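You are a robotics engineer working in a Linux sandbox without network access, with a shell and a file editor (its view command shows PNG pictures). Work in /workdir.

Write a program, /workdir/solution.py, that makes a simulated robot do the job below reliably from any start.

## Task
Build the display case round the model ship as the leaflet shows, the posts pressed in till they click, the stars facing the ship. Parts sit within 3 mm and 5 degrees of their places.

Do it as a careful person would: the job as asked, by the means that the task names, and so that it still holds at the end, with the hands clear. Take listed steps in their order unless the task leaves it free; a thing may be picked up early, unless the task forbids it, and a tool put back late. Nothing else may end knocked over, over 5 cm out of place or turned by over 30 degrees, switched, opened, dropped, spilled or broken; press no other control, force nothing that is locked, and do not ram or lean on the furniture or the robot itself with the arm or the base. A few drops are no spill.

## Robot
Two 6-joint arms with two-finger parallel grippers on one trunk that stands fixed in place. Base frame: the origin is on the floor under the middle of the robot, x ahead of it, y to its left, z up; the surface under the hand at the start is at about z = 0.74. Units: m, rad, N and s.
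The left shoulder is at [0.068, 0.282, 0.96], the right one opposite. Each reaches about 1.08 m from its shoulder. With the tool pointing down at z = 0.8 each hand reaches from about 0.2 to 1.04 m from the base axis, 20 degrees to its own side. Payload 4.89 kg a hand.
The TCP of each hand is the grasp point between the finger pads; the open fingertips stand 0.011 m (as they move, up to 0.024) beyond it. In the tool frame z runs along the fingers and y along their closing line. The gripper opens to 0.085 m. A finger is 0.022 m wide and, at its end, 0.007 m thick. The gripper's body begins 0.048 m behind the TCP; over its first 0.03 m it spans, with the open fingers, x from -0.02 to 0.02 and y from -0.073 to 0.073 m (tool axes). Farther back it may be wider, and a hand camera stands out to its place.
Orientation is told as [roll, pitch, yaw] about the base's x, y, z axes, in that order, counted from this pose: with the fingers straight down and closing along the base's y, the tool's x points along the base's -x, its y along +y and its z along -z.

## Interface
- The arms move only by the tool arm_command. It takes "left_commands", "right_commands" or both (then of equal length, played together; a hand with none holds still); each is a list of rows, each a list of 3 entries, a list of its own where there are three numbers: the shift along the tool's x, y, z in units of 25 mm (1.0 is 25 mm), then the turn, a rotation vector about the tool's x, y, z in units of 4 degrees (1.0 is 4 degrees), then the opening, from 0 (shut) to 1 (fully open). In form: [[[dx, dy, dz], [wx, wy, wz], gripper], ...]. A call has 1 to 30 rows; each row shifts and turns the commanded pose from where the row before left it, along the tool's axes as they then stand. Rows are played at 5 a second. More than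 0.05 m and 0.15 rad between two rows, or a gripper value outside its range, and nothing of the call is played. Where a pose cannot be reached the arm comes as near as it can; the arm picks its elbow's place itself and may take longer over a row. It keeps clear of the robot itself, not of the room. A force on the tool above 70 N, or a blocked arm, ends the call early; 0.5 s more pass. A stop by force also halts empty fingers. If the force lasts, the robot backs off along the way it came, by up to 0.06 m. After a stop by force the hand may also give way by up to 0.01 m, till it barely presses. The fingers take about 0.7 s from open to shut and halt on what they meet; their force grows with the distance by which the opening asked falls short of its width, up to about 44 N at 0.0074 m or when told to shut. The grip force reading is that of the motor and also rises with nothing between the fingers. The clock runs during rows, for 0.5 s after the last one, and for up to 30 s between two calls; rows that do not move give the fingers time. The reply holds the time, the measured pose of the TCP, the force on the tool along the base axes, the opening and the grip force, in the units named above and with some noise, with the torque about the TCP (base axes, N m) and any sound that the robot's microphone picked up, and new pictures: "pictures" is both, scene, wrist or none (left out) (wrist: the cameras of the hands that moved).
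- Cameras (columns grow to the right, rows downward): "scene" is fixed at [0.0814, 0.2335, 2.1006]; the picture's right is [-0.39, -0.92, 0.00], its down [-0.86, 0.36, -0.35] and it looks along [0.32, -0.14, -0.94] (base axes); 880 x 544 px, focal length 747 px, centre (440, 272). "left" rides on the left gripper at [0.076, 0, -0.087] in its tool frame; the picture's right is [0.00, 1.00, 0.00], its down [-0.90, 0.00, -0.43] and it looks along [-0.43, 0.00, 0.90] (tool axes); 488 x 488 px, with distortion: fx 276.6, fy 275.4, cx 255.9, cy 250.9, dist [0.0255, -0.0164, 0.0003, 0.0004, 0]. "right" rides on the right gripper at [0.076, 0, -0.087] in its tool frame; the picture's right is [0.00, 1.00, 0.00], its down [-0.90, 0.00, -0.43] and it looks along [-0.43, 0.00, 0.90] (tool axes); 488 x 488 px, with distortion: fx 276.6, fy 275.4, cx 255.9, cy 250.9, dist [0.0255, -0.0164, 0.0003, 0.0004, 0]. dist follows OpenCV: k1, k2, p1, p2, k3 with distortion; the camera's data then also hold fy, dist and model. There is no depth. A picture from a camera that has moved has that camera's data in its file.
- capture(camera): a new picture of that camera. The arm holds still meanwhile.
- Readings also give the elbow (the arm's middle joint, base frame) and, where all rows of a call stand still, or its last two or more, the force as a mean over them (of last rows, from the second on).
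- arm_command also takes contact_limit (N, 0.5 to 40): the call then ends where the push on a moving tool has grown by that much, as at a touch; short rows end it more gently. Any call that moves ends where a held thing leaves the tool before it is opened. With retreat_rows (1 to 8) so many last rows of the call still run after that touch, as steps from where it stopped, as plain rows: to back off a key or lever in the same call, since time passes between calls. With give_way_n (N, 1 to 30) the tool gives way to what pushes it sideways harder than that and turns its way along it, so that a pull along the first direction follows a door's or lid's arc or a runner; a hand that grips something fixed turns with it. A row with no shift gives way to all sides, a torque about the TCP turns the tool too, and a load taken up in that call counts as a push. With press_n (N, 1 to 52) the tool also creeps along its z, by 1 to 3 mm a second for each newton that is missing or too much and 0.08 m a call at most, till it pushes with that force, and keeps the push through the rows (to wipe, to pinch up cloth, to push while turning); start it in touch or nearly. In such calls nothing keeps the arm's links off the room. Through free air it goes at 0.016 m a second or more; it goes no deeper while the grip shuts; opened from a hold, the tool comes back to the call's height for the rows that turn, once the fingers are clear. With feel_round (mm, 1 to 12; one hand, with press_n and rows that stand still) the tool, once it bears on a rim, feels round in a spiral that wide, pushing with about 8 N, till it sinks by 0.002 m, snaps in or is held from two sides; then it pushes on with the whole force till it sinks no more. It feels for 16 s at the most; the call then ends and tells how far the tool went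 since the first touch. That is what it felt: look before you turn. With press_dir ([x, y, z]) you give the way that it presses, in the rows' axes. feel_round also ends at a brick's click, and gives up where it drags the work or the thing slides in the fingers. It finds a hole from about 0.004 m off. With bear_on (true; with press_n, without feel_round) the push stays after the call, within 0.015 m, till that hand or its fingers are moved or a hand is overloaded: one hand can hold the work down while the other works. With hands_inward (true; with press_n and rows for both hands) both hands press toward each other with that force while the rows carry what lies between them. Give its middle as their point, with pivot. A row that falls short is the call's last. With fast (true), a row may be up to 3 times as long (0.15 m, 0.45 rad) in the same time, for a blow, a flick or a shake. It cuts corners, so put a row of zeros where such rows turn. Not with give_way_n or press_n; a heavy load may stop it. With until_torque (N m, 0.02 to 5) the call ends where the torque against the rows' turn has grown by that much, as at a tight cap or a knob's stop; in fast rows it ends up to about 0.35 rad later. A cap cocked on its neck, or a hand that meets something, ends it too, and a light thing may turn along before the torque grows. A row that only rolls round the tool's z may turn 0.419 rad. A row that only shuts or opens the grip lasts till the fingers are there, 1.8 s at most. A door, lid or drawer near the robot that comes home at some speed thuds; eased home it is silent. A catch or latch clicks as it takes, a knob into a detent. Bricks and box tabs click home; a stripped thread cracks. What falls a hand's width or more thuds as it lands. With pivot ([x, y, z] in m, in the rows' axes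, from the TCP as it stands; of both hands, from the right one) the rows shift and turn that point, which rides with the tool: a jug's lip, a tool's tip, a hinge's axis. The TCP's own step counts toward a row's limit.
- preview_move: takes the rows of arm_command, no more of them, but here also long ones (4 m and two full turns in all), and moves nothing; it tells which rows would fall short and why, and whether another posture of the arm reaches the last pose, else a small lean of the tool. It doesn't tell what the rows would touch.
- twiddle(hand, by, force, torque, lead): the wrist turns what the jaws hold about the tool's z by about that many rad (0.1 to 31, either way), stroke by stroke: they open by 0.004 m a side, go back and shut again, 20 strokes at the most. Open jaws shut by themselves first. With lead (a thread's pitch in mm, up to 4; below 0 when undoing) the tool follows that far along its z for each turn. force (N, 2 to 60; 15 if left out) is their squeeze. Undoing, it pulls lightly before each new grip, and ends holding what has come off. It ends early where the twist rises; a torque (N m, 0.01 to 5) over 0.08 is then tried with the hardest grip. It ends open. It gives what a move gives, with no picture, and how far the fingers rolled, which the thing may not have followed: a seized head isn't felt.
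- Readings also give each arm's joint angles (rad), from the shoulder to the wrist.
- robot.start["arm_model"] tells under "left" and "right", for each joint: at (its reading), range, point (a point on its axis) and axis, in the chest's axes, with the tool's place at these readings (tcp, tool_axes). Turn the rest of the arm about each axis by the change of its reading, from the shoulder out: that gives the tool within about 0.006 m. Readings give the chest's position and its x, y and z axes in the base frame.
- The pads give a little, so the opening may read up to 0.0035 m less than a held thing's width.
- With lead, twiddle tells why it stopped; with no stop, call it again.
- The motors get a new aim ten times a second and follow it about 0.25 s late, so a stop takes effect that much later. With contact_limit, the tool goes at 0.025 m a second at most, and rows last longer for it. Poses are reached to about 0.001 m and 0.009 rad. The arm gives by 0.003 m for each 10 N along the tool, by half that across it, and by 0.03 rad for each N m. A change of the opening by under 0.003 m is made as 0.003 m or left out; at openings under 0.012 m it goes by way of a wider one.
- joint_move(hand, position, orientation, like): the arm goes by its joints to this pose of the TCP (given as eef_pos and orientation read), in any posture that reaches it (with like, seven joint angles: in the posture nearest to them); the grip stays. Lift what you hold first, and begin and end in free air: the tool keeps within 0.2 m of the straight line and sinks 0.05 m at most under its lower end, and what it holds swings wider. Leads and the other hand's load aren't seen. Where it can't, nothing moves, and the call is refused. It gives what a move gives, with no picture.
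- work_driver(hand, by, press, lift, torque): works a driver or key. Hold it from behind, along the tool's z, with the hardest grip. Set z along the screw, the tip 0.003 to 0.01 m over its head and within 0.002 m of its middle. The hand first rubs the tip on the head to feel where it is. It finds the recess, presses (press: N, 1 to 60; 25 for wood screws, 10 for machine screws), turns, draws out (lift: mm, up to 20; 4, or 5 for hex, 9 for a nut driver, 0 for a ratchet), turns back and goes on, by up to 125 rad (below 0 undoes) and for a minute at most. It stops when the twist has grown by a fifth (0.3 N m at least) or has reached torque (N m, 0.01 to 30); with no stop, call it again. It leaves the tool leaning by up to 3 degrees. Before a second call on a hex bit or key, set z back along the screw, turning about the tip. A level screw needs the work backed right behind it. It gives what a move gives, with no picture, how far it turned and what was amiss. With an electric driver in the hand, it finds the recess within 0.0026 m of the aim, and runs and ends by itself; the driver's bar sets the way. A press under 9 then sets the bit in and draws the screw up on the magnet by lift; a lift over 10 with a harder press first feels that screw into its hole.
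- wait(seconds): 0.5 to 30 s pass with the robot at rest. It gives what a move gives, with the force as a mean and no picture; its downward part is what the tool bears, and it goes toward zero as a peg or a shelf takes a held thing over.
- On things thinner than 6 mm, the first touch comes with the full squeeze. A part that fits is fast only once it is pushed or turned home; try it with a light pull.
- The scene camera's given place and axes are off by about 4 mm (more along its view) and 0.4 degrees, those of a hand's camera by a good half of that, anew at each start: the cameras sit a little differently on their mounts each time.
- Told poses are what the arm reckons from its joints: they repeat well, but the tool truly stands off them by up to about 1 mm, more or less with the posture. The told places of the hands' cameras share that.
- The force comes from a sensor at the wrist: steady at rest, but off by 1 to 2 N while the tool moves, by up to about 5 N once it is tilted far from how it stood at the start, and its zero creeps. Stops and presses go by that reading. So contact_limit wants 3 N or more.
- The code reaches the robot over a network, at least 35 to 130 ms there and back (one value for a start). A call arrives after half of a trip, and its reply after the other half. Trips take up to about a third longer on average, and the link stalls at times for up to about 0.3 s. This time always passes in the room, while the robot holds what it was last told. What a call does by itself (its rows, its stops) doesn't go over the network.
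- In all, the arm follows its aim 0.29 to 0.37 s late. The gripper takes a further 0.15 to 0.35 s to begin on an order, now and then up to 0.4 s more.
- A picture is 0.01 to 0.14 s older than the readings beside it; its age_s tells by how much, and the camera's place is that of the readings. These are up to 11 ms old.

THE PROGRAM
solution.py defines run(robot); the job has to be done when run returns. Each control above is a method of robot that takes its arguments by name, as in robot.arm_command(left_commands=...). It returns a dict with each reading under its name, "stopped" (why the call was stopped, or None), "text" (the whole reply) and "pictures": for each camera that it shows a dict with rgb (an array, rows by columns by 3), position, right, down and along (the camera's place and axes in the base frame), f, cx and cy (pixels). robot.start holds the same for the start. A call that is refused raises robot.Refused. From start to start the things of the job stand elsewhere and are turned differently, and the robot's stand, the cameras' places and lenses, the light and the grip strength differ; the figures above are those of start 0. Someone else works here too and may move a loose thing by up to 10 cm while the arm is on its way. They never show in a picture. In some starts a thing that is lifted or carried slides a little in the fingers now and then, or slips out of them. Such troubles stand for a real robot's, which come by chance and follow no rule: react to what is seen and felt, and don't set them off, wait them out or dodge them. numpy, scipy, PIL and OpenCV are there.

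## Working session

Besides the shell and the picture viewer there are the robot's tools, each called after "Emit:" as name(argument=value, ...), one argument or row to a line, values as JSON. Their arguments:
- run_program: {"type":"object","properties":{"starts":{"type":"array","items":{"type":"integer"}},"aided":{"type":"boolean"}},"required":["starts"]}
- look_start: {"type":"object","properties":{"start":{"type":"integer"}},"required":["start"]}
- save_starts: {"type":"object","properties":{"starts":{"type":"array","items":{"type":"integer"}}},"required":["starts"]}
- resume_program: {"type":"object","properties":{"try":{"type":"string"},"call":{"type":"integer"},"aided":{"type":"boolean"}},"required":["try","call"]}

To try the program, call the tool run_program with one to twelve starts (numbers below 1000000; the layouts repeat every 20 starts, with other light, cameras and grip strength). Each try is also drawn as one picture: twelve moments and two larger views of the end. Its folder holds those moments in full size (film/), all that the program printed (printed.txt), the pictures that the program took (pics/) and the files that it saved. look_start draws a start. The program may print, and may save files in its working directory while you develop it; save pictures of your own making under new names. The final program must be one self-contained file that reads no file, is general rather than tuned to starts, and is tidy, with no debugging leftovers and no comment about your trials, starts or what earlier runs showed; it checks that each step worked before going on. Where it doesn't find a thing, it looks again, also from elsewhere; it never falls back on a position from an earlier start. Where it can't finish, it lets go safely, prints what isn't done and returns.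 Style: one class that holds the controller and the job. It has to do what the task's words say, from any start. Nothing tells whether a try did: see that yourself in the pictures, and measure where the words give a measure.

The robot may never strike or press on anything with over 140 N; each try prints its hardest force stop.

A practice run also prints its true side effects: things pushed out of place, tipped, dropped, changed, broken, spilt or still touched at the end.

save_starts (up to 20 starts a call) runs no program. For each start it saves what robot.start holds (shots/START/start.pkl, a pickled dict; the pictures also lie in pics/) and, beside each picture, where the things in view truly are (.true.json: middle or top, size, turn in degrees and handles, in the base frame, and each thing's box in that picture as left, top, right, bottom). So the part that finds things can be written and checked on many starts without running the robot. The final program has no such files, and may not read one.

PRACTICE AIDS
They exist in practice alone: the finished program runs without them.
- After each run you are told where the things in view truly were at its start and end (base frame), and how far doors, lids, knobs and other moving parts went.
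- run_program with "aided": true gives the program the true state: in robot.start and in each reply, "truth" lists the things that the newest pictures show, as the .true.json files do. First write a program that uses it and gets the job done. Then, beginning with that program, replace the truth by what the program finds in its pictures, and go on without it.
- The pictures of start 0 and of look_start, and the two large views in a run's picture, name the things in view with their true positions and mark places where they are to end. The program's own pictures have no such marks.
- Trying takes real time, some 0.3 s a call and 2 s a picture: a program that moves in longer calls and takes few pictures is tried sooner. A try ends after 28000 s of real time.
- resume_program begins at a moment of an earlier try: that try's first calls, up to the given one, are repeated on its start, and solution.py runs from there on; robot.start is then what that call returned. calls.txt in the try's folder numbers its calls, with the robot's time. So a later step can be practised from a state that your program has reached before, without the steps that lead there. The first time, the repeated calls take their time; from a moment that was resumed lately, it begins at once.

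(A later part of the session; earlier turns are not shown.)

```bash
cd /workdir/dev; cat src/30_move.py; cat src/20_see.py
```

```text
    # ----- Arms -----

    def tool(self, hand=None):
        hand = hand or self.hand
        roll, pitch, yaw = self.reading[hand + '_orientation']
        return shifted(pose(*self.reading[hand + '_eef_pos'], yaw, pitch, roll) @ DOWN, z=self.level[hand])

    def width(self, hand=None):
        return self.reading[(hand or self.hand) + '_grip_width']

    def held_pose(self):
        return self.tool() @ self.grasp

    def rest(self, count):
        return [[STILL, STILL, self.opening[self.hand] / FULL_OPENING]] * count

    def lose(self, name, trouble):
        """Notes that a part has to be searched for, and ends the step."""
        self.lost[name] = self.at.pop(name)
        self.home.discard(name)
        self.done.discard(name)
        raise RuntimeError(f'the {name} {trouble}')

    def command(self, rows, **options):
        """Plays rows on the working hand; tells whether a touch ended them. Notes clicks and slips."""
        self.reading = self.robot.arm_command(**{self.hand + '_commands': rows}, **options)
        stopped = self.reading['stopped']
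        self.clicked |= any(sound in str(self.reading.get('heard')) for sound in ('snap', 'click'))
        if stopped:
            self.aim[self.hand] = self.tool()
        if self.held and self.width() < PARTS[self.held]['width'] / 2:
            name, self.at[self.held], self.held = self.held, self.held_pose(), None
            self.lose(name, 'slipped out of the fingers')
        if stopped and not options.keys() & {'contact_limit', 'press_n'}:
            raise RuntimeError(stopped)
        return bool(stopped)

    def rows_through(self, poses):
        steps = [twist_of(inv(a) @ b) for a, b in zip(poses, poses[1:])]
        return [[(s[:3] / 0.025).tolist(), (s[3:] / (4 * DEG)).tolist(), self.rest(1)[0][2]] for s in steps]

    def move(self, *corners, stride=0.035, touch=None):
        """Goes through tool poses in straight legs; with touch (N) it stops at a contact and tells so."""
        poses = [self.aim[self.hand]] + line([self.aim[self.hand], *corners], stride, 0.12)
        rows = self.rows_through(poses) + self.rest(0 if touch else 1)
        for k in range(0, len(rows), 30):
            if self.command(rows[k:k + 30], **({'contact_limit': touch} if touch else {})):
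                return True
            self.aim[self.hand] = poses[:k + 31][-1]
        if norm((self.tool() - corners[-1])[:3, 3]) > 0.008:
            self.aim[self.hand] = self.tool()
            raise RuntimeError('the arm fell short')
        return False

    def settle_on(self, goal, point):
        """Feels its way to a tool pose and trims it till a point of the tool frame stands where it should;
        tells whether a touch stopped it."""
        if self.move(goal, stride=0.005, touch=6):
            return True
        for _ in range(3):
            miss = apply(goal, point) - apply(self.tool(), point)
            if norm(miss * [1, 1, 0.5]) > 0.5 * MM:
                self.move(shifted(self.aim[self.hand], *0.7 * miss))
        return False

    def rise(self, height, **options):
        return self.move(shifted(self.aim[self.hand], z=height), **options)

    def draw_back(self, length):
        self.move(self.aim[self.hand] @ pose(z=-length), stride=0.015)

    def set_opening(self, width):
        if width != self.opening[self.hand]:
            self.opening[self.hand] = width
            self.command(self.rest(1))

    def press(self, force, rows=4, **options):
        """Pushes down with a force and keeps the push."""
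        aim = self.aim[self.hand]
        self.command(self.rest(rows), press_n=force, press_dir=(-self.tool()[2, :3]).tolist(), **options)
        push = max(self.reading[self.hand + '_wrist_force'][2], 0)
        self.aim[self.hand] = at_height(self.tool() if options else aim, self.tool()[2, 3] - GIVE * push)

    def rub(self, start, goal, force, direction, dwell=0):
        """From wherever it stands the tool makes the move between two poses, and keeps up a push in a direction."""
        rows = self.rows_through([start, *line([start, goal], 0.005, 0.05)]) + self.rest(dwell)
        self.command(rows, press_n=force, press_dir=(direction @ start[:3, :3]).tolist())
        self.aim[self.hand] = self.tool()

    def chain(self, hand, angles):
        """The joints' points and axes and the tool's pose at some joint angles."""
        arm, T, home = self.robot.start['arm_model'][hand], np.eye(4), np.eye(4)
        T[:3] = np.c_[np.transpose(self.robot.start['chest axes']), self.robot.start['chest position']]
        T[2, 3] += self.level[hand]
        home[:3] = np.c_[np.transpose(arm['tool_axes']), arm['tcp']]
        points, axes = np.array(arm['point']), np.array(arm['axis'])
        for k, turn in enumerate(step(np.c_[0 * axes, axes * (angles - arm['at'])[:, None]])):
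            turn = shifted(turn, *points[k] - apply(turn, points[k]))
            points[k], axes[k], T = apply(T, points[k]), T[:3, :3] @ axes[k], T @ turn
        return points, axes, T @ home

    def obstacles(self, *leave_out):
        fixtures = [(shape, self.at['board']) for shape in (TABLE_TOP, LEAFLET) if 'board' in self.at]
        return self.things(*leave_out) + fixtures

    def in_reach(self, hand, corners, check_way=False):
        """Whether the arm can take up tool poses in turn: well within its joints' ranges, with its wrist bent,
        within the table's width and with its links off all things and off the parked hand."""
        angles = np.array(self.reading[hand + '_joint angles'], float)
        low, high = np.array(self.robot.start['arm_model'][hand]['range']).T
        parked = PARKED['right' if hand == 'left' else 'left'][:2, 3]
        for corner, start in zip(corners, [self.aim[hand], *corners]):
            way = line([start, corner], 0.08, 0.4)
            for T in way:
                for _ in range(8):
                    points, axes, tool = self.chain(hand, angles)
                    miss = np.r_[(T - tool)[:3, 3], twist_of(T @ inv(tool))[3:]]
                    if norm(miss) < 1e-3:
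                        break
                    J = np.r_[np.cross(axes, tool[:3, 3] - points).T, axes.T]
                    change = J.T @ np.linalg.solve(J @ J.T + 1e-4 * np.eye(6), miss)
                    angles = np.clip(angles + change / max(1, np.abs(change).max() / 0.4), low, high)
                if check_way or T is way[-1]:
                    spare = np.minimum(angles - low, high - angles)[high > low].min()
                    gripper = apply(T, gripper_model(50, True)['wires'])
                    side = max(points[3:, 1].max() + LINK_RADIUS, gripper[..., 1].max())
                    room = norm(np.r_[points[4:, :2], [T[:2, 3]]] - parked, axis=1).min()
                    links = np.stack([points[3:5], points[4:6]], 1)
                    if (norm(miss) > 1e-3 or spare < 0.1 or abs(axes[4] @ axes[6]) > 0.94
                            or side > HALF_WIDTH or room < ELBOW_ROOM
                            or any(crosses(links, thing, LINK_RADIUS) for thing in self.obstacles())):
                        return False
        return True

    def is_clear(self, tools, width, margin, load=(), leave_out=None):
        """Whether the hand at this opening, with a load [(model, pose in the tool)], keeps off all things."""
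        moving = [(gripper_model(round(width / MM), True), HERE), *load]
        return not any(collide((shape, tool @ within), thing, margin)
                       for tool in tools for shape, within in moving for thing in self.obstacles(leave_out))

    def travel(self, goal, detours=((),)):
        """Goes to a height that is clear of all things (with a load, the lowest), across, and on to the goal.

        A load is given room to slide down. detours are lists of places on the board that the way may lead through.
        """
        start = self.aim[self.hand] = blend(self.aim[self.hand], self.tool(), 0.5)  # keeps the aim from drifting
        width, load = self.opening[self.hand], []
        if self.held:
            part = PARTS[self.held]
            width = part['width']
            load = [(part['shape'], inv(T) @ shifted(T, z=0.005 - part['play']) @ self.grasp) for T in (start, goal)]
            load.append((part['shape'], self.grasp))
        low, high = sorted((start[2, 3], goal[2, 3]))
        under, over = list(np.arange(low, high, 0.02)), list(np.arange(high, high + 0.25, 0.01))
        for z, via in itertools.product(under + over if self.held else over + under[::-1], detours):
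            places = np.array([start[:3, 3], *(apply(self.at['board'], place) for place in via), goal[:3, 3]])
            covered = np.cumsum(np.r_[0, norm(np.diff(places[:, :2], axis=0), axis=1) + 1e-9])
            across = blend(start, goal, covered / covered[-1])
            across[:, :2, 3], across[:, 2, 3] = places[:, :2], z
            if (self.is_clear(line(across, 0.016, 0.1), width, 0.01, load)
                    and self.in_reach(self.hand, [*across, goal], check_way=True)):
                self.move(*across, goal)
                return
        raise RuntimeError('no clear way')

    def unwind(self):
        """Frees an arm that has got stuck: up as far as it will go, then by its joints to its first posture."""
        self.aim[self.hand] = self.tool()
        with contextlib.suppress(RuntimeError):
            self.rise(max(FREE_AIR[2] - self.tool()[2, 3], 0))
        if self.tool()[2, 3] > OVERHEAD + 0.1:
            self.reading = self.robot.joint_move(hand=self.hand, position=list(FREE_AIR), orientation=STILL,
                                                 like=list(self.robot.start[self.hand + '_joint angles']))
            self.aim[self.hand] = self.tool()

    def use(self, hand):
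        if hand != self.hand:
            self.travel(PARKED[self.hand])
            self.hand = hand
    # ----- Pictures and model fitting -----

    @staticmethod
    def told_camera(picture):
        T = np.eye(4)
        T[:3, :3] = Rotation.from_matrix(np.c_[picture['right'], picture['down'], picture['along']]).as_matrix()
        T[:3, 3] = picture['position']
        return T

    def carrier(self, camera):
        return self.tool(camera) if camera in HANDS else HERE

    def view_of(self, camera, picture):
        """A picture with its camera's data, its colour maps and the fingers that hide a part of it."""
        view = dict(camera=camera, carrier=self.carrier(camera), rgb=picture['rgb'].astype(np.float32), screens=[],
                    focal=np.array([picture['f'], picture.get('fy', picture['f'])]),
                    centre=np.array([picture['cx'], picture['cy']]), dist=np.array(picture.get('dist', np.zeros(5))))
        r, g, b = np.log(cv2.GaussianBlur(view['rgb'], (0, 0), 0.7) + 10).transpose(2, 0, 1)
        view.update(green=np.minimum(g - r - 0.15, g - b + 0.15) / 0.15, red=(r - np.maximum(g, b) - 0.7) / 0.4,
                    blue=(b - np.maximum(r, g) - 0.28) / 0.25, warm=r - b)
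        if camera in HANDS:
            view['screens'].append((gripper_model(round(self.width(camera) / MM), False), view['carrier']))
        return view

    def look(self, camera=None):
        """A picture from the working hand once it has come to rest, or from another camera."""
        if camera:
            return self.view_of(camera, self.robot.capture(camera=camera)['pictures'][camera])
        self.command(self.rest(2), pictures='wrist')
        return self.view_of(self.hand, self.reading['pictures'].get(self.hand)
                            or self.robot.capture(camera=self.hand)['pictures'][self.hand])

    def camera(self, view):
        return view['carrier'] @ self.mount[view['camera']]

    @staticmethod
    def pixels(view, local):
        """Where points of the camera's frame appear in the picture."""
        depth = np.maximum(local[..., 2], 0.005)
        x, y = np.clip(local[..., 0] / depth, -1.5, 1.5), np.clip(local[..., 1] / depth, -1.5, 1.5)
        k1, k2, p1, p2, k3 = view['dist']
        r2 = x * x + y * y
        gain = 1 + r2 * (k1 + r2 * (k2 + r2 * k3))
        bent = np.stack([x * gain + 2 * p1 * x * y + p2 * (r2 + 2 * x * x),
                         y * gain + p1 * (r2 + 2 * y * y) + 2 * p2 * x * y], -1)
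        return bent * view['focal'] + view['centre']

    def project(self, view, points):
        return self.pixels(view, apply(inv(self.camera(view)), points))

    def sample(self, view, image, points):
        """The values of an image made from the view at points of the room; zero outside it."""
        uv = np.rint(self.project(view, points)).astype(int) + 1
        padded = np.pad(image, [(1, 1), (1, 1)] + [(0, 0)] * (image.ndim - 2))
        return padded[np.clip(uv[..., 1], 0, len(padded) - 1), np.clip(uv[..., 0], 0, padded.shape[1] - 1)]

    def in_sight(self, view, points, screens=()):
        """Which points are inside the picture and behind none of the screens (model, pose)."""
        uv = self.project(view, points)
        free = np.all((uv > 3) & (uv < np.array(view['rgb'].shape[1::-1]) - 4), axis=-1)
        eye = self.camera(view)[None, :3, 3]
        for shape, T in [*view['screens'], *screens]:
            free[free] = ~pierced(shape['opaque'], apply(inv(T), points[free]), apply(inv(T), eye))
        return free

    def edges(self, view, shape, T, screens, pivot, reach):
        """A model's visible edge pieces: how sharply the picture changes across each, within reach pixels,
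        and how far each moves in the picture as the model moves about the pivot or the camera on its mount."""
        camera = self.camera(view)
        to_eye = apply(inv(T), camera[:3, 3]) - shape['mid']
        to_eye /= norm(to_eye, axis=1, keepdims=True)
        n1, n2 = shape['n1'], shape['n2']
        face1, face2 = (to_eye * n1).sum(1) >= 0, (to_eye * n2).sum(1) >= 0
        keep = np.where((n1 * n2).sum(1) > 0.85, face1 != face2, face1 | face2)
        probe = shape['mid'] + 0.15 * MM * (n1 + n2) + 0.5 * MM * to_eye
        probes = apply(T, probe[keep] + np.array([0.8, 0, -0.8])[:, None, None] * shape['half'][keep])
        keep[keep] = self.in_sight(view, probes, screens).all(0)
        local = apply(inv(camera) @ T, shape['mid'][keep])
        along = shape['half'][keep] @ (inv(camera) @ T)[:3, :3].T
        tangent = (self.pixels(view, local + along) - self.pixels(view, local - along)) / 2
        length = norm(tangent, axis=1)
        local, tangent, length = (a[length > 0.8] for a in (local, tangent, length))
        if not len(local):
            return None
        uv, normal = self.pixels(view, local), tangent[:, ::-1] * [1, -1] / length[:, None]
        grid = (uv[:, None, None] + np.linspace(-0.8, 0.8, 7)[:, None, None] * tangent[:, None, None]
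                + np.arange(-reach - 1, reach + 1.1, 0.5)[:, None] * normal[:, None, None])
        colour = cv2.remap(view['rgb'], grid.reshape(len(uv), -1, 2).astype(np.float32), None, cv2.INTER_LINEAR,
                           borderMode=cv2.BORDER_REPLICATE).reshape(len(uv), 7, -1, 3).mean(1)
        change = (colour[:, 4:] + colour[:, 3:-1] - colour[:, 1:-3] - colour[:, :-4]) / 2
        pull = np.stack([((self.pixels(view, local + 1e-5 * e) - uv) * normal).sum(1) / 1e-5 for e in np.eye(3)], 1)
        to_pivot = inv(pivot) @ camera
        arm, turned = apply(to_pivot, local), pull @ to_pivot[:3, :3].T
        return dict(sharp=norm(change @ shape['channels'], axis=-1), weight=np.minimum(length / 4, 1),
                    moves=np.c_[turned, np.cross(arm, turned), -pull, -np.cross(local, pull)], uv=uv, tangent=tangent)

    def gather(self, views, group, T, screens, pivot, reach):
        """The visible edge pieces of a whole group in several views."""
        members = [(shape, T @ within) for shape, within in group]
        found = [self.edges(view, *member, [*members, *screens], pivot, reach) for view in views for member in members]
        found = [e for e in found if e]
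        return {key: np.concatenate([e[key] for e in found]) for key in found[0]} if found else None

    @staticmethod
    def peaks(sharp, width):
        """Offset (pixels) and height of the likeliest edge in each profile."""
        left, here, right = sharp[:, :-2], sharp[:, 1:-1], sharp[:, 2:]
        offset = (np.arange(here.shape[1]) - here.shape[1] // 2
                  + 0.5 * (right - left) / np.maximum(2 * here - left - right, 1e-6)) / 2
        merit = np.where((here >= left) & (here > right), np.sqrt(here) * np.exp(-0.5 * (offset / width) ** 2), 0)
        best = np.arange(len(sharp)), merit.argmax(1)
        return np.where(merit[best] > 0, offset[best], 9), np.where(merit[best] > 0, here[best], 0)

    def support(self, group, T, views, screens):
        """The share of a group's visible edges that the pictures bear out."""
        e = self.gather(views, group, T, screens, T, 12)
        if e is None:
            return 0.0
        miss, height = self.peaks(e['sharp'], 1.0)
        grain = np.quantile(e['sharp'], 0.25)
        return e['weight'] @ ((np.abs(miss) < 1.1) & (height > max(0.5, 2.8 * grain))) / (e['weight'].sum() + 2)

    def fit(self, group, guess, views, spread, screens=(), pivot=None, mount_spread=(0,) * 6):
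        """Moves a group [(model, pose in the group)] till its edges lie on those of the pictures.

        spread tells how far the guess may be off, in mm along and degrees about the pivot's axes; with
        mount_spread the camera's mount is fitted too. Returns the pose and its support.
        """
        sigma = np.r_[spread * MM_DEG, mount_spread * MM_DEG]
        offset = HERE if pivot is None else inv(guess) @ pivot
        T, state = guess, np.zeros(12)
        for scales, width in FIT_ROUNDS:
            e = self.gather(views, group, T, screens, T @ offset, 24 if scales else 4)
            if e is None:
                return guess, 0.0
            moves, change = e['moves'] * sigma, np.zeros(12)
            merit = e['sharp'] / (e['sharp'] + 1) * e['weight'][:, None] / e['weight'].sum()
            for scale in scales:
                trials = change + np.r_[np.zeros((1, 12)), self.random.normal(0, scale, (500, 12))] * (sigma > 0)
                columns = np.clip(np.rint(2 * trials @ moves.T + 48), 0, 96).astype(int)
                score = merit[np.arange(len(merit)), columns].sum(1) - 0.004 * ((state + trials) ** 2).sum(1)
                change = trials[score.argmax()]
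            if width:
                miss, height = self.peaks(e['sharp'], width)
                trust = 2 * e['weight'] * height ** 2 / (height ** 2 + 1)
                for _ in range(5):
                    w = trust / (1 + ((miss - moves @ change) / (0.6 * width)) ** 2) ** 2
                    change = np.linalg.solve(moves.T * w @ moves + np.eye(12), moves.T @ (w * miss) - state)
            state += change
            T = T @ offset @ step((change * sigma)[:6]) @ inv(offset)
            self.mount[views[0]['camera']] = self.mount[views[0]['camera']] @ step((change * sigma)[6:])
        return T, self.support(group, T, views, screens)

    def things(self, *leave_out):
        """(model, pose) of all that has been found and isn't in the hand."""
        return [(SHAPES[name], T) for name, T in self.at.items() if name not in leave_out]

    def screens(self, *leave_out):
        held = self.held and self.held not in leave_out
        return self.things(*leave_out) + ([(SHAPES[self.held], self.held_pose())] if held else [])

    def fit_thing(self, name, guess, views, spread, pivot=None):
        return self.fit([(SHAPES[name], HERE)], guess, views, spread, self.screens(name), pivot)
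```

```bash
cd /workdir/dev; cat src/40_find.py; for f in w_log.py w_early.py w_s.py w_x4.py w_x5.py w_resume.py w_r1.py st.py ed.py; do echo "#### $f"; cat $f; done
```

```text
    # ----- Finding things by colour -----

    def tint(self, views, colour, points):
        """How clearly any of the views shows a colour at points of the room, from 0 to 1."""
        return np.clip(np.max([self.sample(view, view[colour], points) for view in views], axis=0), 0, 1)

    def ground(self, points):
        """The points let down onto the table, the board or the plinth, as far as these are known."""
        points = np.array(points, float)
        points[..., 2] = self.at['board'][2, 3] - 0.009 if 'board' in self.at else TABLE
        for name, half in (('board', (0.15, 0.42)), ('plinth', (0.072, 0.102))):
            if name in self.at:
                over = np.all(np.abs(apply(inv(self.at[name]), points)[..., :2]) < half, axis=-1)
                points[..., 2] = np.where(over, self.at[name][2, 3], points[..., 2])
        return points

    def scan(self, views, spots, grid):
        """The level pose on the grid at which coloured spots best match the views, and its score."""
        maps = {(colour, z): cv2.GaussianBlur(self.tint(views, colour, grid + [0, 0, z * MM]), (0, 0), 1)
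                for colour, z in {(colour, place[2]) for colour, _, place in spots}}
        best = HERE, 0.0
        for yaw in np.arange(-180, 180, 6) * DEG:
            cells = np.rint(apply(pose(yaw=yaw), [place for *_, place in spots])[:, :2] * MM / CELL).astype(int)
            score = sum(weight * np.roll(maps[colour, place[2]], -cell, (0, 1))
                        for (colour, weight, place), cell in zip(spots, cells))
            if score.max() > best[1]:
                best = pose(*grid.reshape(-1, 3)[score.argmax()], yaw), score.max()
        return best

    def find_board(self, views):
        """The board is the green oblong."""
        grid = GRID + [0, 0, TABLE + 0.009]
        mat = cv2.morphologyEx(np.uint8(self.tint(views, 'green', grid) > 0.5), cv2.MORPH_OPEN, np.ones((7, 7))) > 0
        if not mat.any():
            return None
        centre, size, turn = cv2.minAreaRect(np.float32(grid[mat][:, :2]))
        guess = pose(*centre, TABLE + 0.009, ((turn + 90 * (size[0] > size[1]) + 90) % 180 - 90) * DEG)
        close = [view for view in views if view['camera'] in HANDS]
        board, support = self.fit([(BOARD, HERE)], guess, close, (7, 7, 3, 0, 0, 1))
        return board if norm(np.sort(size) - [0.288, 0.828]) < 0.06 and support > 0.45 else None

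    def find_plinth(self, views):
        """The plinth is the oblong hole in the green; its x points to the back, like the board's."""
        plinth, score = self.scan(views, PLINTH_SPOTS, GRID + [0, 0, self.at['board'][2, 3] + 0.024])
        return plinth @ pose(yaw=np.pi * (plinth[:, 0] @ self.at['board'][:, 0] < 0)) if score > 0.75 else None

    def find_ship(self, views):
        ship, score = self.scan(views, SHIP_SPOTS, self.ground(GRID))
        return ship if score > 0.6 else None

    def orient_panel(self, name, views, former):
        """Of a panel's like poses takes the one turned least from a former pose; but the starry panel's planet
        has to be where the views show it, or else be hidden from them."""
        def merit(T):
            planet = apply(T, PLANET)
            facing = [view for view in views if apply(inv(T), self.camera(view)[:3, 3])[0] < -0.04
                      and self.in_sight(view, planet, self.screens(name)).all() and name == 'starry panel']
            return np.sign(self.tint(facing, 'warm', planet)[0] - 0.3) if facing else 0, np.trace(inv(former) @ T)
        self.at[name] = max(self.at[name] @ PANEL_TURNS, key=merit)

    # ----- Finding a fallen part by its straight edges -----

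    @staticmethod
    def direction(run):
        return np.rint(np.arctan2(run[..., 1], run[..., 0]) * 12 / np.pi).astype(int) % 12

    def marked(self, view, uv):
        """The mean of a view's marks under polylines given in pixels."""
        u, v = np.moveaxis(np.rint((uv[..., 1:, :] + uv[..., :-1, :]) / 2).astype(int), -1, 0)
        _, rows, columns = view['marks'].shape
        marks = view['marks'][self.direction(np.diff(uv, axis=-2)), np.clip(v, 0, rows - 1), np.clip(u, 0, columns - 1)]
        return marks.mean(tuple(range(1, marks.ndim))) / 2

    def evidence(self, views, polylines):
        """How well polylines of the room lie on edges that nothing known accounts for, from -0.5 to 1."""
        return np.mean([self.marked(view, self.project(view, polylines)) for view in views], axis=0)

    def mark_lines(self, view):
        """Marks, by direction, a view's straight edges that nothing known accounts for; gives rays to their ends."""
        r, g, b = np.log(cv2.GaussianBlur(view['rgb'], (0, 0), 0.6) + 10).transpose(2, 0, 1)
        detector = cv2.createLineSegmentDetector(cv2.LSD_REFINE_STD, 0.6, 0.6, 1.0)
        found = [detector.detect(np.uint8(np.clip(image, 0, 255)))[0]
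                 for image in (38 * (r + b) - 170, 128 + 100 * (r - g), 128 + 100 * (r - b))]
        ends = np.concatenate([lines.reshape(-1, 2, 2) for lines in found if lines is not None])
        ends = ends[norm(ends[:, 1] - ends[:, 0], axis=1) > 12]
        known = self.gather([view], self.obstacles(), HERE, (), HERE, 1)
        known = np.stack([known['uv'] - known['tangent'], known['uv'] + known['tangent']], 1) if known else ends[:0]
        marks = view['marks'] = np.full((12, *r.shape), -1, np.int8)
        for lines, value, thickness in ((ends, 1, 5), (ends, 2, 2), (known, 0, 6)):
            for (start, end), k in zip(np.rint(lines).astype(int), self.direction(lines[:, 1] - lines[:, 0])):
                for near in (k - 1, k, k + 1):
                    cv2.line(marks[near % 12], start, end, value, thickness)
        for shape, T in view['screens'] + [(LEAFLET, self.at['board'])]:
            for corners, layer in itertools.product(shape['solids'], marks):
                outline = self.project(view, apply(T, np.multiply(corners, MM)))
                cv2.fillConvexPoly(layer, cv2.convexHull(np.int32(outline)), 0)
        marks[:, [0, -1]] = marks[:, :, [0, -1]] = 0
        new = self.marked(view, np.linspace(ends[:, 0], ends[:, 1], 6, axis=1)) > 0.5
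        lens = np.r_[np.c_[np.diag(view['focal']), view['centre']], [[0, 0, 1]]]
        rays = cv2.convertPointsToHomogeneous(cv2.undistortPoints(ends.reshape(-1, 1, 2), lens, view['dist']))
        return rays.reshape(-1, 2, 3)[new] @ self.camera(view)[:3, :3].T

    def new_lines(self, views):
        """Straight edges of the room, as pairs of ends, that several views show and nothing known accounts for."""
        lines, merit = [], []
        for (rays, eye), (other_rays, other_eye) in itertools.permutations(
                [(self.mark_lines(view), self.camera(view)[:3, 3]) for view in views], 2):
            normals = np.cross(other_rays[:, 0], other_rays[:, 1])
            depth = (normals @ (other_eye - eye))[:, None, None] / np.einsum('bk,aek->bae', normals, rays)
            ends = (eye + depth[..., None] * rays).reshape(-1, 2, 3)
            length, height = norm(ends[:, 1] - ends[:, 0], axis=1), (ends - self.ground(ends))[..., 2]
            keep = (length > 0.025) & (length < 0.2) & (height.min(1) > -0.005) & (height.max(1) < 0.17)
            polylines = np.linspace(ends[keep, 0], ends[keep, 1], 8, axis=1)
            lines += list(ends[keep])
            merit += list(self.evidence(views, polylines) * length[keep] ** 0.5)
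        if not lines:
            return lines
        lines = np.array(lines)[np.argsort(merit)[::-1][:20000]]
        run = (lines[:, 1] - lines[:, 0]) / norm(lines[:, 1] - lines[:, 0], axis=1, keepdims=True)
        moment = np.cross(lines[:, 0] - np.median(lines[:200, 0], axis=0), run)
        features = run[:, :, None] * np.c_[0.05 * run, moment][:, None]  # the same for all pieces of one line
        return lines[distinct(features.reshape(-1, 18), 0.005, 30)]

    def boxes_along(self, lines, half, count=10000):
        """Random poses of a box's middle that lay one of its long edges on one of the lines."""
        ends = self.random.choice(lines, count)
        run = (ends[:, 1] - ends[:, 0]) * self.random.choice((1, -1), (count, 1))
        side = np.cross(run, self.random.normal(size=(count, 3)))
        axis, each = self.random.choice(np.flatnonzero(half > 0.02), count), np.arange(count)
        poses, spot = np.tile(HERE, (count, 1, 1)), np.tile(np.r_[half, 0], (count, 1))
        for k, direction in enumerate((run, side, np.cross(run, side))):
            poses[each, :3, (axis + k) % 3] = direction / norm(direction, axis=1, keepdims=True)
        play = np.maximum(half[axis] - norm(run, axis=1) / 2, 0) + 0.004
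        spot[each, axis] = self.random.uniform(-play, play)
        poses[:, :3, 3] = ends.mean(1) - np.einsum('nij,nj->ni', poses[:, :3], spot)
        return poses

    def ranked(self, poses, wires, views):
        """The poses that keep some polylines above the ground, those with the most evidence first."""
        points = wires @ poses[:, None, :3, :3].swapaxes(2, 3) + poses[:, None, None, :3, 3]
        above = (self.ground(points) - points)[..., 2].max((1, 2)) < 0.006
        return poses[above][np.argsort(-self.evidence(views, points[above]))]

    def find_fallen(self, name, views):
        """Lays a part's box along new edges and shakes the best poses into place; then fits the part to those,
        to its place, to its last pose and to its stand."""
        views, part = views[-len(STATIONS):], PARTS[name]
        half = np.array(part['body']) * MM
        middle = pose(z=half[2])
        wires = np.unique([np.roll((0, *corner), k) * (half > 0.002) + np.outer(np.linspace(-1, 1, 7), np.eye(3)[k])
                           for k in np.flatnonzero(half > 0.02) for corner in CORNERS], axis=0) * half
        lines = self.new_lines(views)
        if not len(lines):
            return None
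        poses = np.concatenate([self.ranked(self.boxes_along(lines, half), wires, views)[:500] for _ in range(6)])
        for shake in (3, 2, 1, 0.5, 0):
            poses = self.ranked(poses, wires, views)[:3000]
            extent = poses[:, :3, :3] * half ** 2 @ poses[:, :3, :3].swapaxes(1, 2) / (2 * half.max())
            poses = poses[distinct(np.c_[poses[:, :3, 3], extent.reshape(-1, 9)], 0.007, 60 if shake else 6)]
            if shake:
                noise = self.random.normal(0, shake * MM, (100 * len(poses), 6))
                noise[:, 3:] /= np.sqrt(half @ half - half ** 2)
                poses = np.r_[poses, poses.repeat(100, 0) @ step(noise)]
        guesses = [*poses @ inv(middle), self.place_of(name), self.lost[name]]
        guesses += [self.fit_thing(name, self.stand_of(name) @ pose(y=y), views, np.multiply(part['loose'], 4))[0]
                    for y in (-0.016, 0, 0.016)]
        fits = [self.refit(name, guess, views, 3) for guess in guesses]
        T, support = max(fits, key=lambda fit: fit[1] + self.evidence(views, apply(fit[0] @ middle, wires)[None])[0])
        return T if support > 0.55 else None

    def refit(self, name, guess, views, rounds):
        """Fits a part that may lie any way round a rough pose; all but the ship are also tried upside down."""
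        middle = pose(z=PARTS[name]['body'][2] * MM if name != 'ship' else 0.015)
        over = middle @ pose(roll=np.pi) @ inv(middle)
        spread = (6, 6, 6, 8, 8, 5) if name == 'ship' else (2, 2, 4, 2, 2, 10) if name in POSTS else (2,) * 6
        best = guess, 0.0
        for k in range(rounds):
            T = best[0] @ over if k % 2 and name != 'ship' else best[0]
            best = max(best, self.fit_thing(name, T, views, spread, T @ middle), key=lambda fit: fit[1])
        return best

    # ----- Looking about -----

    def look_round(self, place, height, stations):
        """Views of a place from those stations that the hand can get to."""
        x, y = np.clip(place[:2], (0.4, -0.45), (0.84, 0.42))
        if not self.held:
            self.use('left' if y > 0.1 else 'right' if y < -0.1 else self.hand)
        views = []
        for dx, dy, yaw in stations:
            for higher in (0, 0.03, 0.06, 0.1):
                tool = pose(x + dx, y + dy, height + higher + 0.1 * bool(self.held), yaw * DEG) @ DOWN
                if (all(self.is_clear([tool], width, 0.01) for width in (0, 0.04, FULL_OPENING))
                        and self.in_reach(self.hand, [shifted(tool, z=0.02), tool])):
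                    self.travel(tool)
                    self.set_opening(0.0 if self.held else FULL_OPENING)
                    views.append(self.look())
                    break
        return views

    def search(self, name, find, views):
        """Runs a finder on the views and, till it succeeds, on more of them from other places."""
        places = list(LOOKOUTS)
        while len(views) < 3 or (found := find(views)) is None:
            if not places:
                raise RuntimeError(f'the {name} is nowhere to be seen')
            views = views[-18:] + self.look_round(places.pop(0), OVERHEAD, STATIONS)
        return found

    def calibrate(self, hand):
        """Feels the plinth's height, then fits the hand's camera to views of the plinth from several sides."""
        self.use(hand)
        self.travel(self.at['plinth'] @ pose(z=0.16) @ DOWN)
        rim, views = [(PLINTH_RIM, HERE)], [self.look()]
        guess, support = self.find_plinth(views), 0
        if guess is not None:
            self.at['plinth'], support = self.fit(rim, guess, views, (5, 5, 0, 0, 0, 3),
                                                  mount_spread=(0, 0, 7, 0, 0, 0))
        if support < 0.7:
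            raise RuntimeError('the plinth is not where it was')
        self.move(self.at['plinth'] @ pose(z=0.026) @ DOWN)
        if not self.rise(-0.03, stride=0.002, touch=3):
            raise RuntimeError('the fingers did not meet the plinth')
        error = self.at['plinth'][2, 3] + fingertips(FULL_OPENING) - self.tool()[2, 3]
        self.level[hand] += error
        self.aim[hand] = shifted(self.aim[hand], z=error)
        views = []
        for height, yaw in ((0.075, 0), (0.11, 70), (0.11, -70), (0.16, 0)):
            self.move(self.at['plinth'] @ pose(z=height, yaw=yaw * DEG) @ DOWN)
            views.append(self.look())
        for size in (3, 1):
            self.at['plinth'], support = self.fit(rim, self.at['plinth'], views, (size, size, 0, 0, 0, 0.6),
                                                  mount_spread=size * np.repeat([1, 0.13], 3))
        if support < 0.8:
            raise RuntimeError('the views of the plinth disagree')
        return views

    def sort_panels(self, views):
        """Tells the panels in the racks apart by their length and by whether the mat shows through them."""
        racks = [self.at['board'] @ rack for rack in RACKS]
        face = np.array([(0, y, z) for y in (-40, -20, 0, 20, 40) for z in (40, 60, 80)]) * MM
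        merit = np.zeros((len(PANELS), len(racks)))
        for (i, name), (j, rack) in itertools.product(enumerate(PANELS), enumerate(racks)):
< truncated lines 244-338 >
...n F(twist_of(T) / MM_DEG)
class Tap:
    def __init__(s, robot): s.robot = robot; s.owner = None; s.calls = 0
    def __getattr__(s, k):
        f = getattr(s.robot, k)
        if k in ('start', 'Refused'): return f
        def g(**kw):
            r = f(**kw); s.calls += 1
            if s.owner: s.owner.note(r)
            return r
        return g
class Dev(CaseBuilder):
    rel = None; tobj = None; LOG = None
    def __init__(s, robot):
        s.n = 0; s.truth = {}
        super().__init__(robot); s.note(robot.start)
    def note(s, r):
        for t in r.get('truth', []): t['seen'] = s.n
        new = r.get('truth', [])
        for n in {t['name'] for t in new}:
            L = s.truth.setdefault(n, []); mx = {'corner post': 4, 'short clear panel': 2}.get(n, 1); N = [t for t in new if t['name'] == n]
            for t in N:
                if len(L) < mx and all(norm(np.subtract(o['centre'], t['centre'])) > 0.02 for o in L): L.append(dict(t))
            free, used = set(range(len(L))), set()
            for d, i, j in sorted((norm(np.subtract(o['centre'], t['centre'])), i, j) for i, o in enumerate(L) for j, t in enumerate(N)):
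                if i in free and j not in used: free.remove(i); used.add(j); L[i].update(N[j])
    def view_of(s, camera, picture):
        v = super().view_of(camera, picture); s.n += 1; v['n'] = s.n
        d = {k: x for k, x in v.items() if k not in ('rgb', 'screens', 'green', 'red', 'blue', 'warm')}
        d.update(rgb=picture['rgb'], mount=dict(s.mount), at=dict(s.at), held=s.held, grasp=s.grasp, hand=s.hand, width=s.width(camera) if camera in HANDS else 0,
                 truth=[dict(t) for L in s.truth.values() for t in L], t=s.reading['t'], lost=dict(s.lost), home=set(s.home), done=set(s.done), stand=dict(s.stand), level=dict(s.level),
                 calls=s.robot.calls, aim=dict(s.aim), opening=dict(s.opening), reading={k: x for k, x in s.reading.items() if k not in ('pictures', 'truth', 'text', 'arm_model')}, tries=s.tries)
        pickle.dump(d, open(f'v{s.n:03d}.pkl', 'wb')); return v
    def say(s, *a):
        if s.LOG is None: s.LOG = open('log.txt', 'w')
        print(f"{s.reading['t']:6.1f} c{s.robot.calls} v{s.n}", *a, file=s.LOG, flush=True)
    def centre(s, name, T):
        sh = SHAPES[name]; return apply(shifted(T, z=-s.level[s.hand]), (sh['low'] + sh['high']) / 2)
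    def true_of(s, name, T):
        L = s.truth.get(tname(name)); c = s.centre(name, T)
        return min(L, key=lambda t: norm(c - t['centre'])) if L else None
    def err(s, name, T):
        t = s.true_of(name, T)
        if not t: return ''
        per = {'ship': 360, 'post': 90}.get(kind(name), 180); y = np.arctan2(T[1, 0], T[0, 0]) / DEG - t['yaw'] - (180 if name == 'ship' else 90)
        return f"err {F((s.centre(name, T) - t['centre']) / MM)} yaw {(y + per / 2) % per - per / 2:.1f} tilt {np.arccos(np.clip(T[2, 2], -1, 1)) / DEG:.1f}/{t['tilt']}"
    def q(s, name, T, views): return 'q %.2f' % s.support([(SHAPES[name], HERE)], T, views, s.screens(name))
    def att(s): return f'{s.hand} lean {F(lean(s.tool())[:2] / DEG)} yaw {heading(s.tool()) / DEG:.0f}'
    def fit(s, group, guess, views, spread, *a, **k):
        T, q = super().fit(group, guess, views, spread, *a, **k); s.lastq = q; return T, q
    def command(s, rows, **o):
        try: return super().command(rows, **o)
        finally:
            r = s.reading
            if r.get('heard') or (r['stopped'] and 'as was asked' not in r['stopped']): s.say('  heard', r.get('heard'), r['stopped'], 'tcp', F(s.tool()[:3, 3] / MM))
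            if s.held and s.truth:
                if s.tobj is None: s.tobj = s.true_of(s.held, s.held_pose()); s.rel = None
                t = s.tobj; rel = apply(inv(shifted(s.tool(), z=-s.level[s.hand])), t['centre']) / MM
                if t['seen'] == s.n:
                    if s.rel is not None and np.abs(rel - s.rel).max() > 2.2: s.say('  **SLIDE', s.held, F(rel - s.rel), 'z', F(s.tool()[2, 3] / MM), o); s.rel = rel
                    if s.rel is None: s.rel = rel
            else: s.tobj = None
    def calibrate(s, hand):
        M = s.mount[hand]; v = super().calibrate(hand); s.say('calibrated', hand, 'q %.2f' % s.lastq, 'level', F(s.level[hand] / MM), 'plinth', F((s.at['plinth'][:3, 3] - [0, 0, s.level[hand]]) / MM), 'mount', TW(inv(M) @ s.mount[hand])); return v
    def survey(s):
        super().survey(); s.say('panels', [(round(s.stand[n][0, 3] / MM), TW(inv(s.stand_of(n)) @ s.at[n])) for n in PANELS])
    def locate(s, name, views, *a):
        G = s.at[name]
        try: super().locate(name, views, *a)
        finally:
            T = s.at.get(name, G); s.say('locate', name, s.q(name, T, views[-1:]), 'moved', TW(inv(G) @ T), s.err(name, T))
    def fetch(s, name):
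        s.say('== fetch', name); super().fetch(name); s.say('fetched', name, 'w', F(s.width() / MM), 'F', s.reading[s.hand + '_gripper_force'], s.att(), 'hold', F(inv(s.grasp)[:3, 3] / MM), s.err(name, s.held_pose()))
    def follow_plinth(s, view, pivot):
        G = s.at['plinth']
        try: super().follow_plinth(view, pivot)
        finally: s.say('plinth q %.2f' % s.lastq, 'moved', TW(inv(pivot) @ s.at['plinth'] @ inv(G) @ pivot))
    def hover_over(s, T):
        G = s.grasp; view = super().hover_over(T)
        s.say('in hand', s.q(s.held, s.held_pose(), [view]), s.att(), 'slid', TW(inv(G) @ s.grasp), s.err(s.held, s.held_pose())); return view
    def lower_into(s, T, feel):
        ok = super().lower_into(T, feel); s.say("lowered", feel, TW(inv(T) @ s.held_pose()), 'F', s.reading[s.hand + '_wrist_force']); return ok
    def find_again(s, name):
        if name in PARTS and s.truth: s.say('LOST', name, [(t['centre'], t['yaw'], t['tilt']) for t in s.truth[tname(name)]])
        super().find_again(name)
        if name in PARTS: s.say('FOUND', name, s.q(name, s.at[name], s.sightings[name]), len(s.sightings[name]), 'views, on board', TW(inv(s.at['board']) @ s.at[name]), s.err(name, s.at[name]))
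    def press(s, force, *a, **k):
        super().press(force, *a, **k); s.say('press', force, k or '', F(s.tool()[:3, 3] / MM), s.reading[s.hand + '_wrist_force'], s.clicked)
    def let_go(s, T):
        s.say('let go', TW(inv(T) @ s.held_pose())); super().let_go(T)
    def persist(s, action):
        def act():
            try: action()
            except (RuntimeError, s.robot.Refused) as e: s.say('!!', e); raise
        return super().persist(act)
#### w_early.py
import zlib
class Early(Dev):
    """lets chosen panels fall while they rise out of the rack"""
    plan = {}; left = None; quick = False
    def fetch(s, name):
        s.left = None; super().fetch(name); s.left = s.plan.pop(name, None)
    def travel(s, goal, *a):
        if s.held and s.left is not None:
            h, dx, tilt = s.left; s.left = None; name = s.held
            s.move(shifted(s.aim[s.hand], z=h)); s.move(shifted(s.aim[s.hand], x=dx) @ pose(roll=tilt))
            T = s.held_pose(); s.held = None; s.at[name] = T; s.opening[s.hand] = 0.03
            poses = [s.aim[s.hand]] + line([s.aim[s.hand], shifted(s.aim[s.hand], z=0.06)], 0.02, 0.1)
            s.command(s.rest(2) + s.rows_through(poses) + s.rest(1)); s.aim[s.hand] = poses[-1]
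            s.say('DROP', name, F([h / MM, dx / MM, tilt / DEG])); s.lose(name, 'was dropped (forced)')
        return super().travel(goal, *a)
    def draw(s, name, places, opening):
        ok = super().draw(name, places, opening)
        if ok: s.say('DRAWN', name, opening, [F(np.r_[apply(inv(s.at['board']), p[:3, 3]) / MM, np.arctan2(p[1, 0], p[0, 0]) / DEG]) for p in places])
        return ok
    def rub(s, *a, **k):
        super().rub(*a, **k); s.verbose and s.say('   rub', F(apply(inv(s.at['board']), s.tool()[:3, 3]) / MM), s.reading[s.hand + '_wrist_force'])
    def stand_up(s, name, x, y):
        s.say('STAND UP', name, F([x / MM, y / MM])); s.verbose = True
        try: super().stand_up(name, x, y)
        finally: s.verbose = False
    verbose = False
    def move(s, *a, **k):
        r = super().move(*a, **k)
        if s.verbose: s.say('   tip', k, r, F(apply(inv(s.at['board'] @ pose(BOARD_EDGE, 0, -0.009)) @ s.tool() @ inv(pose(0.03, 0, fingertips(0.06), -90 * DEG) @ DOWN), STILL) / MM), s.reading[s.hand + '_wrist_force'], F(s.width() / MM), s.att(), (s.reading['stopped'] or '')[:400])
        return r
def run(robot):
    tap = Tap(robot); c = Early(tap); tap.owner = c
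    rng = np.random.default_rng(zlib.crc32(robot.start['pictures']['scene']['rgb'].tobytes()))
    c.plan = {n: (rng.uniform(0.01, 0.04), rng.choice((1, -1)) * rng.uniform(0.002, 0.007), rng.normal(0, 2) * DEG) for n in PANELS[rng.integers(0, 3):]}
    c.build()
#### w_s.py
START, STATE = 3, '/workdir/runs/041_start3/v068.pkl'
CASES = [(0.06, ((0, 4.5), (90, 4.5)), 5, 80, 12), (0.06, ((0, 4.5), (90, 4.5)), 5, 70, 15), (0.06, ((0, 4.5), (90, -5)), 5, 80, 20),
         (0.06, ((0, 4.5), (50, 20), (90, 0)), 5, 70, 15), (0.06, ((0, 4.5), (30, 35), (90, 0)), 5, 70, 15)] * 2
#### w_x4.py
def run(robot):
    first = pickle.load(open(f'/workdir/shots/{START}/start.pkl', 'rb')); d = pickle.load(open(STATE, 'rb'))
    tap = Tap(robot); now = robot.start; tap.start = first
    c = Early(tap); tap.owner = c; c.reading = now
    for k in ('mount', 'at', 'held', 'grasp', 'hand', 'lost', 'home', 'done', 'stand', 'level', 'opening', 'tries'): setattr(c, k, d[k])
    c.aim = {h: c.tool(h) for h in HANDS}
    name = list(c.lost)[0]
    def lay():
        foot = c.at['board'] @ pose(-0.15, Y, -0.009); c.say('   GRIPPED', F(c.width() / MM))
        c.move(foot @ pose(-0.008, 0, 0.002, pitch=-15 * DEG) @ pose(0, 0, 0.088, -90 * DEG) @ DOWN)
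        c.at[name] = c.held_pose(); c.held = None; c.set_opening(0.04)
    c.set_down = lay
    for k in range(N):
        c.move(at_height(c.aim[c.hand], 0.9))
        c.at.pop(name, None); c.travel(c.at['board'] @ pose(-0.2, Y, 0.15, -90 * DEG) @ DOWN)
        r = c.robot.capture(camera=c.hand)
        t = min((t for t in r['truth'] if t['name'] == tname(name)), key=lambda t: t['centre'][0])
        B = [b for b in r['truth'] if b['name'] == 'long clear panel'][0]['centre']; c.say('board', B)
        x, y, z = apply(inv(c.at['board']), t['centre']); c.say('panel', t['centre'], t['yaw'], t['tilt'])
        if x > -0.19: break
        c.at[name] = c.at['board'] @ pose(x + 0.045, y, -0.0075, pitch=-np.pi / 2)
        try: c.stand_up(name, x, y)
        except RuntimeError as e: c.say('!!', e)
#### w_x5.py
def run(robot):
    first = pickle.load(open(f'/workdir/shots/{START}/start.pkl', 'rb')); d = pickle.load(open(STATE, 'rb'))
    tap = Tap(robot); now = robot.start; tap.start = first
    c = Early(tap); tap.owner = c; c.reading = now
    for k in ('mount', 'at', 'held', 'grasp', 'hand', 'lost', 'home', 'done', 'stand', 'level', 'opening', 'tries'): setattr(c, k, d[k])
    c.aim = {h: c.tool(h) for h in HANDS}
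    name = list(c.lost)[0]
    def truth():
        r = c.robot.capture(camera=c.hand); c.pic = r['pictures'][c.hand]['rgb']
        return min((t for t in r['truth'] if t['name'] == tname(name)), key=lambda t: t['centre'][0])
    def tool(angle, radius=0.09, lean=None):
        lean = np.interp(angle, *zip(*LEAN)) if lean is None else lean
        return foot @ pose(pitch=angle * DEG) @ pose(-radius, 0, 0.0006, pitch=(-angle - lean) * DEG) @ tip
    def tell(tag, look=True):
        p = apply(inv(foot0) @ c.tool() @ inv(tip), STILL) / MM
        f = c.reading[c.hand + '_wrist_force']; t = truth() if look else None
        c.say(tag, 'tip', F(p[[0, 2]]), 'R %.1f' % norm(p[[0, 2]]), 'F', f, 'w', F(c.width() / MM), t and (t['centre'], t['tilt']))
    for k, (W, LEAN, force, end, last) in enumerate(CASES):
        for _ in range(3):
            c.move(at_height(c.aim[c.hand], 0.9)); c.at.pop(name, None); c.travel(c.at['board'] @ pose(-0.2, 0.226, 0.15, -90 * DEG) @ DOWN); c.set_opening(W)
            t = truth(); x, y, z = apply(inv(c.at['board']), t['centre']); c.say('panel', t['centre'], t['yaw'], t['tilt'])
            if x < -0.19 and abs(t['yaw'] % 180 - 90) < 10: break
            c.at[name] = pose(*t['centre'], (t['yaw'] + 90) * DEG) @ pose(0.045, pitch=-np.pi / 2); c.retrieve(name)
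        c.at.pop(name, None)
        foot = foot0 = c.at['board'] @ pose(BOARD_EDGE, y, -0.009)
        tip = pose(W / 2, 0, fingertips(W), -90 * DEG) @ DOWN
        c.travel(shifted(tool(0, BOARD_EDGE - x + 0.06), z=0.02))
        c.rise(-0.03, stride=0.002, touch=3); c.say(f'== {k} {W, LEAN, force, end, last}')
        c.rub(c.tool(), at_height(tool(0, 0.093), c.tool()[2, 3]), 2, DOWN[:3, 2])
        c.rub(tool(0), tool(0), force, foot[:3, 0], dwell=12); tell('wall', False)
        foot = shifted(foot, *(c.tool() - tool(0))[:3, 3])
        angles = np.linspace(0, end, 9)
        for a, b in zip(angles, angles[1:]):
            c.rub(tool(a), tool(b), force, (foot @ pose(pitch=(a + b) / 2 * DEG))[:3, 0])
            if b > 58: tell(f'  arc {b:.1f}', b == end)
        cv2.imwrite(f'end{k}.png', c.pic[::-1, ::-1, ::-1])
        stop = c.move(c.aim[c.hand] @ pose(z=0.015), stride=0.005, touch=last); tell(f'lowered {stop}')
        cv2.imwrite(f'low{k}.png', c.pic[::-1, ::-1, ::-1])
        grip = foot @ pose(-2 * MM, 0, 0.085, -90 * DEG) @ DOWN
        if not stop:
            stop = c.move(grip, stride=0.005, touch=6)
            c.set_opening(0.0); tell('SHUT')
        if not stop and 0.0015 < c.width() < 0.005:
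            c.move(foot @ pose(-0.008, 0, 0.002, pitch=-15 * DEG) @ inv(foot) @ grip)
        c.set_opening(W)
#### w_resume.py
def run(robot):
    first = pickle.load(open(f'/workdir/shots/{START}/start.pkl', 'rb')); d = pickle.load(open(STATE, 'rb'))
    tap = Tap(robot); now = robot.start; tap.start = first
    c = Dev(tap); tap.owner = c; c.reading = now
    for k in ('mount', 'at', 'held', 'grasp', 'hand', 'lost', 'home', 'done', 'stand', 'level', 'opening', 'tries'): setattr(c, k, d[k])
    c.aim = {h: c.tool(h) for h in HANDS}; c.survey = lambda: None
    tweak(c); c.build()
#### w_r1.py
START, STATE = 149, '/workdir/runs/019_start149/v045.pkl'
ATTEMPTS = 5
def tweak(c):
    u = c.undone; c.undone = lambda: u() if 'front left post' in u() else []
    c.lost['front left post'] = c.at.pop('front left post')
#### st.py
from off import *
def state(run, n):
    s=int(run.split('start')[1]); c=builder(s); d=load(f'/workdir/runs/{run}/v{n:03d}.pkl')
    for k in ('mount','at','held','grasp','hand','lost','home','done','stand','level','opening','tries','aim','reading'): setattr(c,k,d[k])
    c.fumbles=1
    return c
#### ed.py
import glob
def rep(*pairs):
    files={f:open(f).read() for f in sorted(glob.glob('/workdir/dev/src/*.py'))}
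    for a,b in zip(pairs[::2],pairs[1::2]):
        hits=[f for f,s in files.items() for _ in range(s.count(a))]
        assert len(hits)==1,(len(hits),a)
        files[hits[0]]=files[hits[0]].replace(a,b)
    for f,s in files.items(): open(f,'w').write(s)
```

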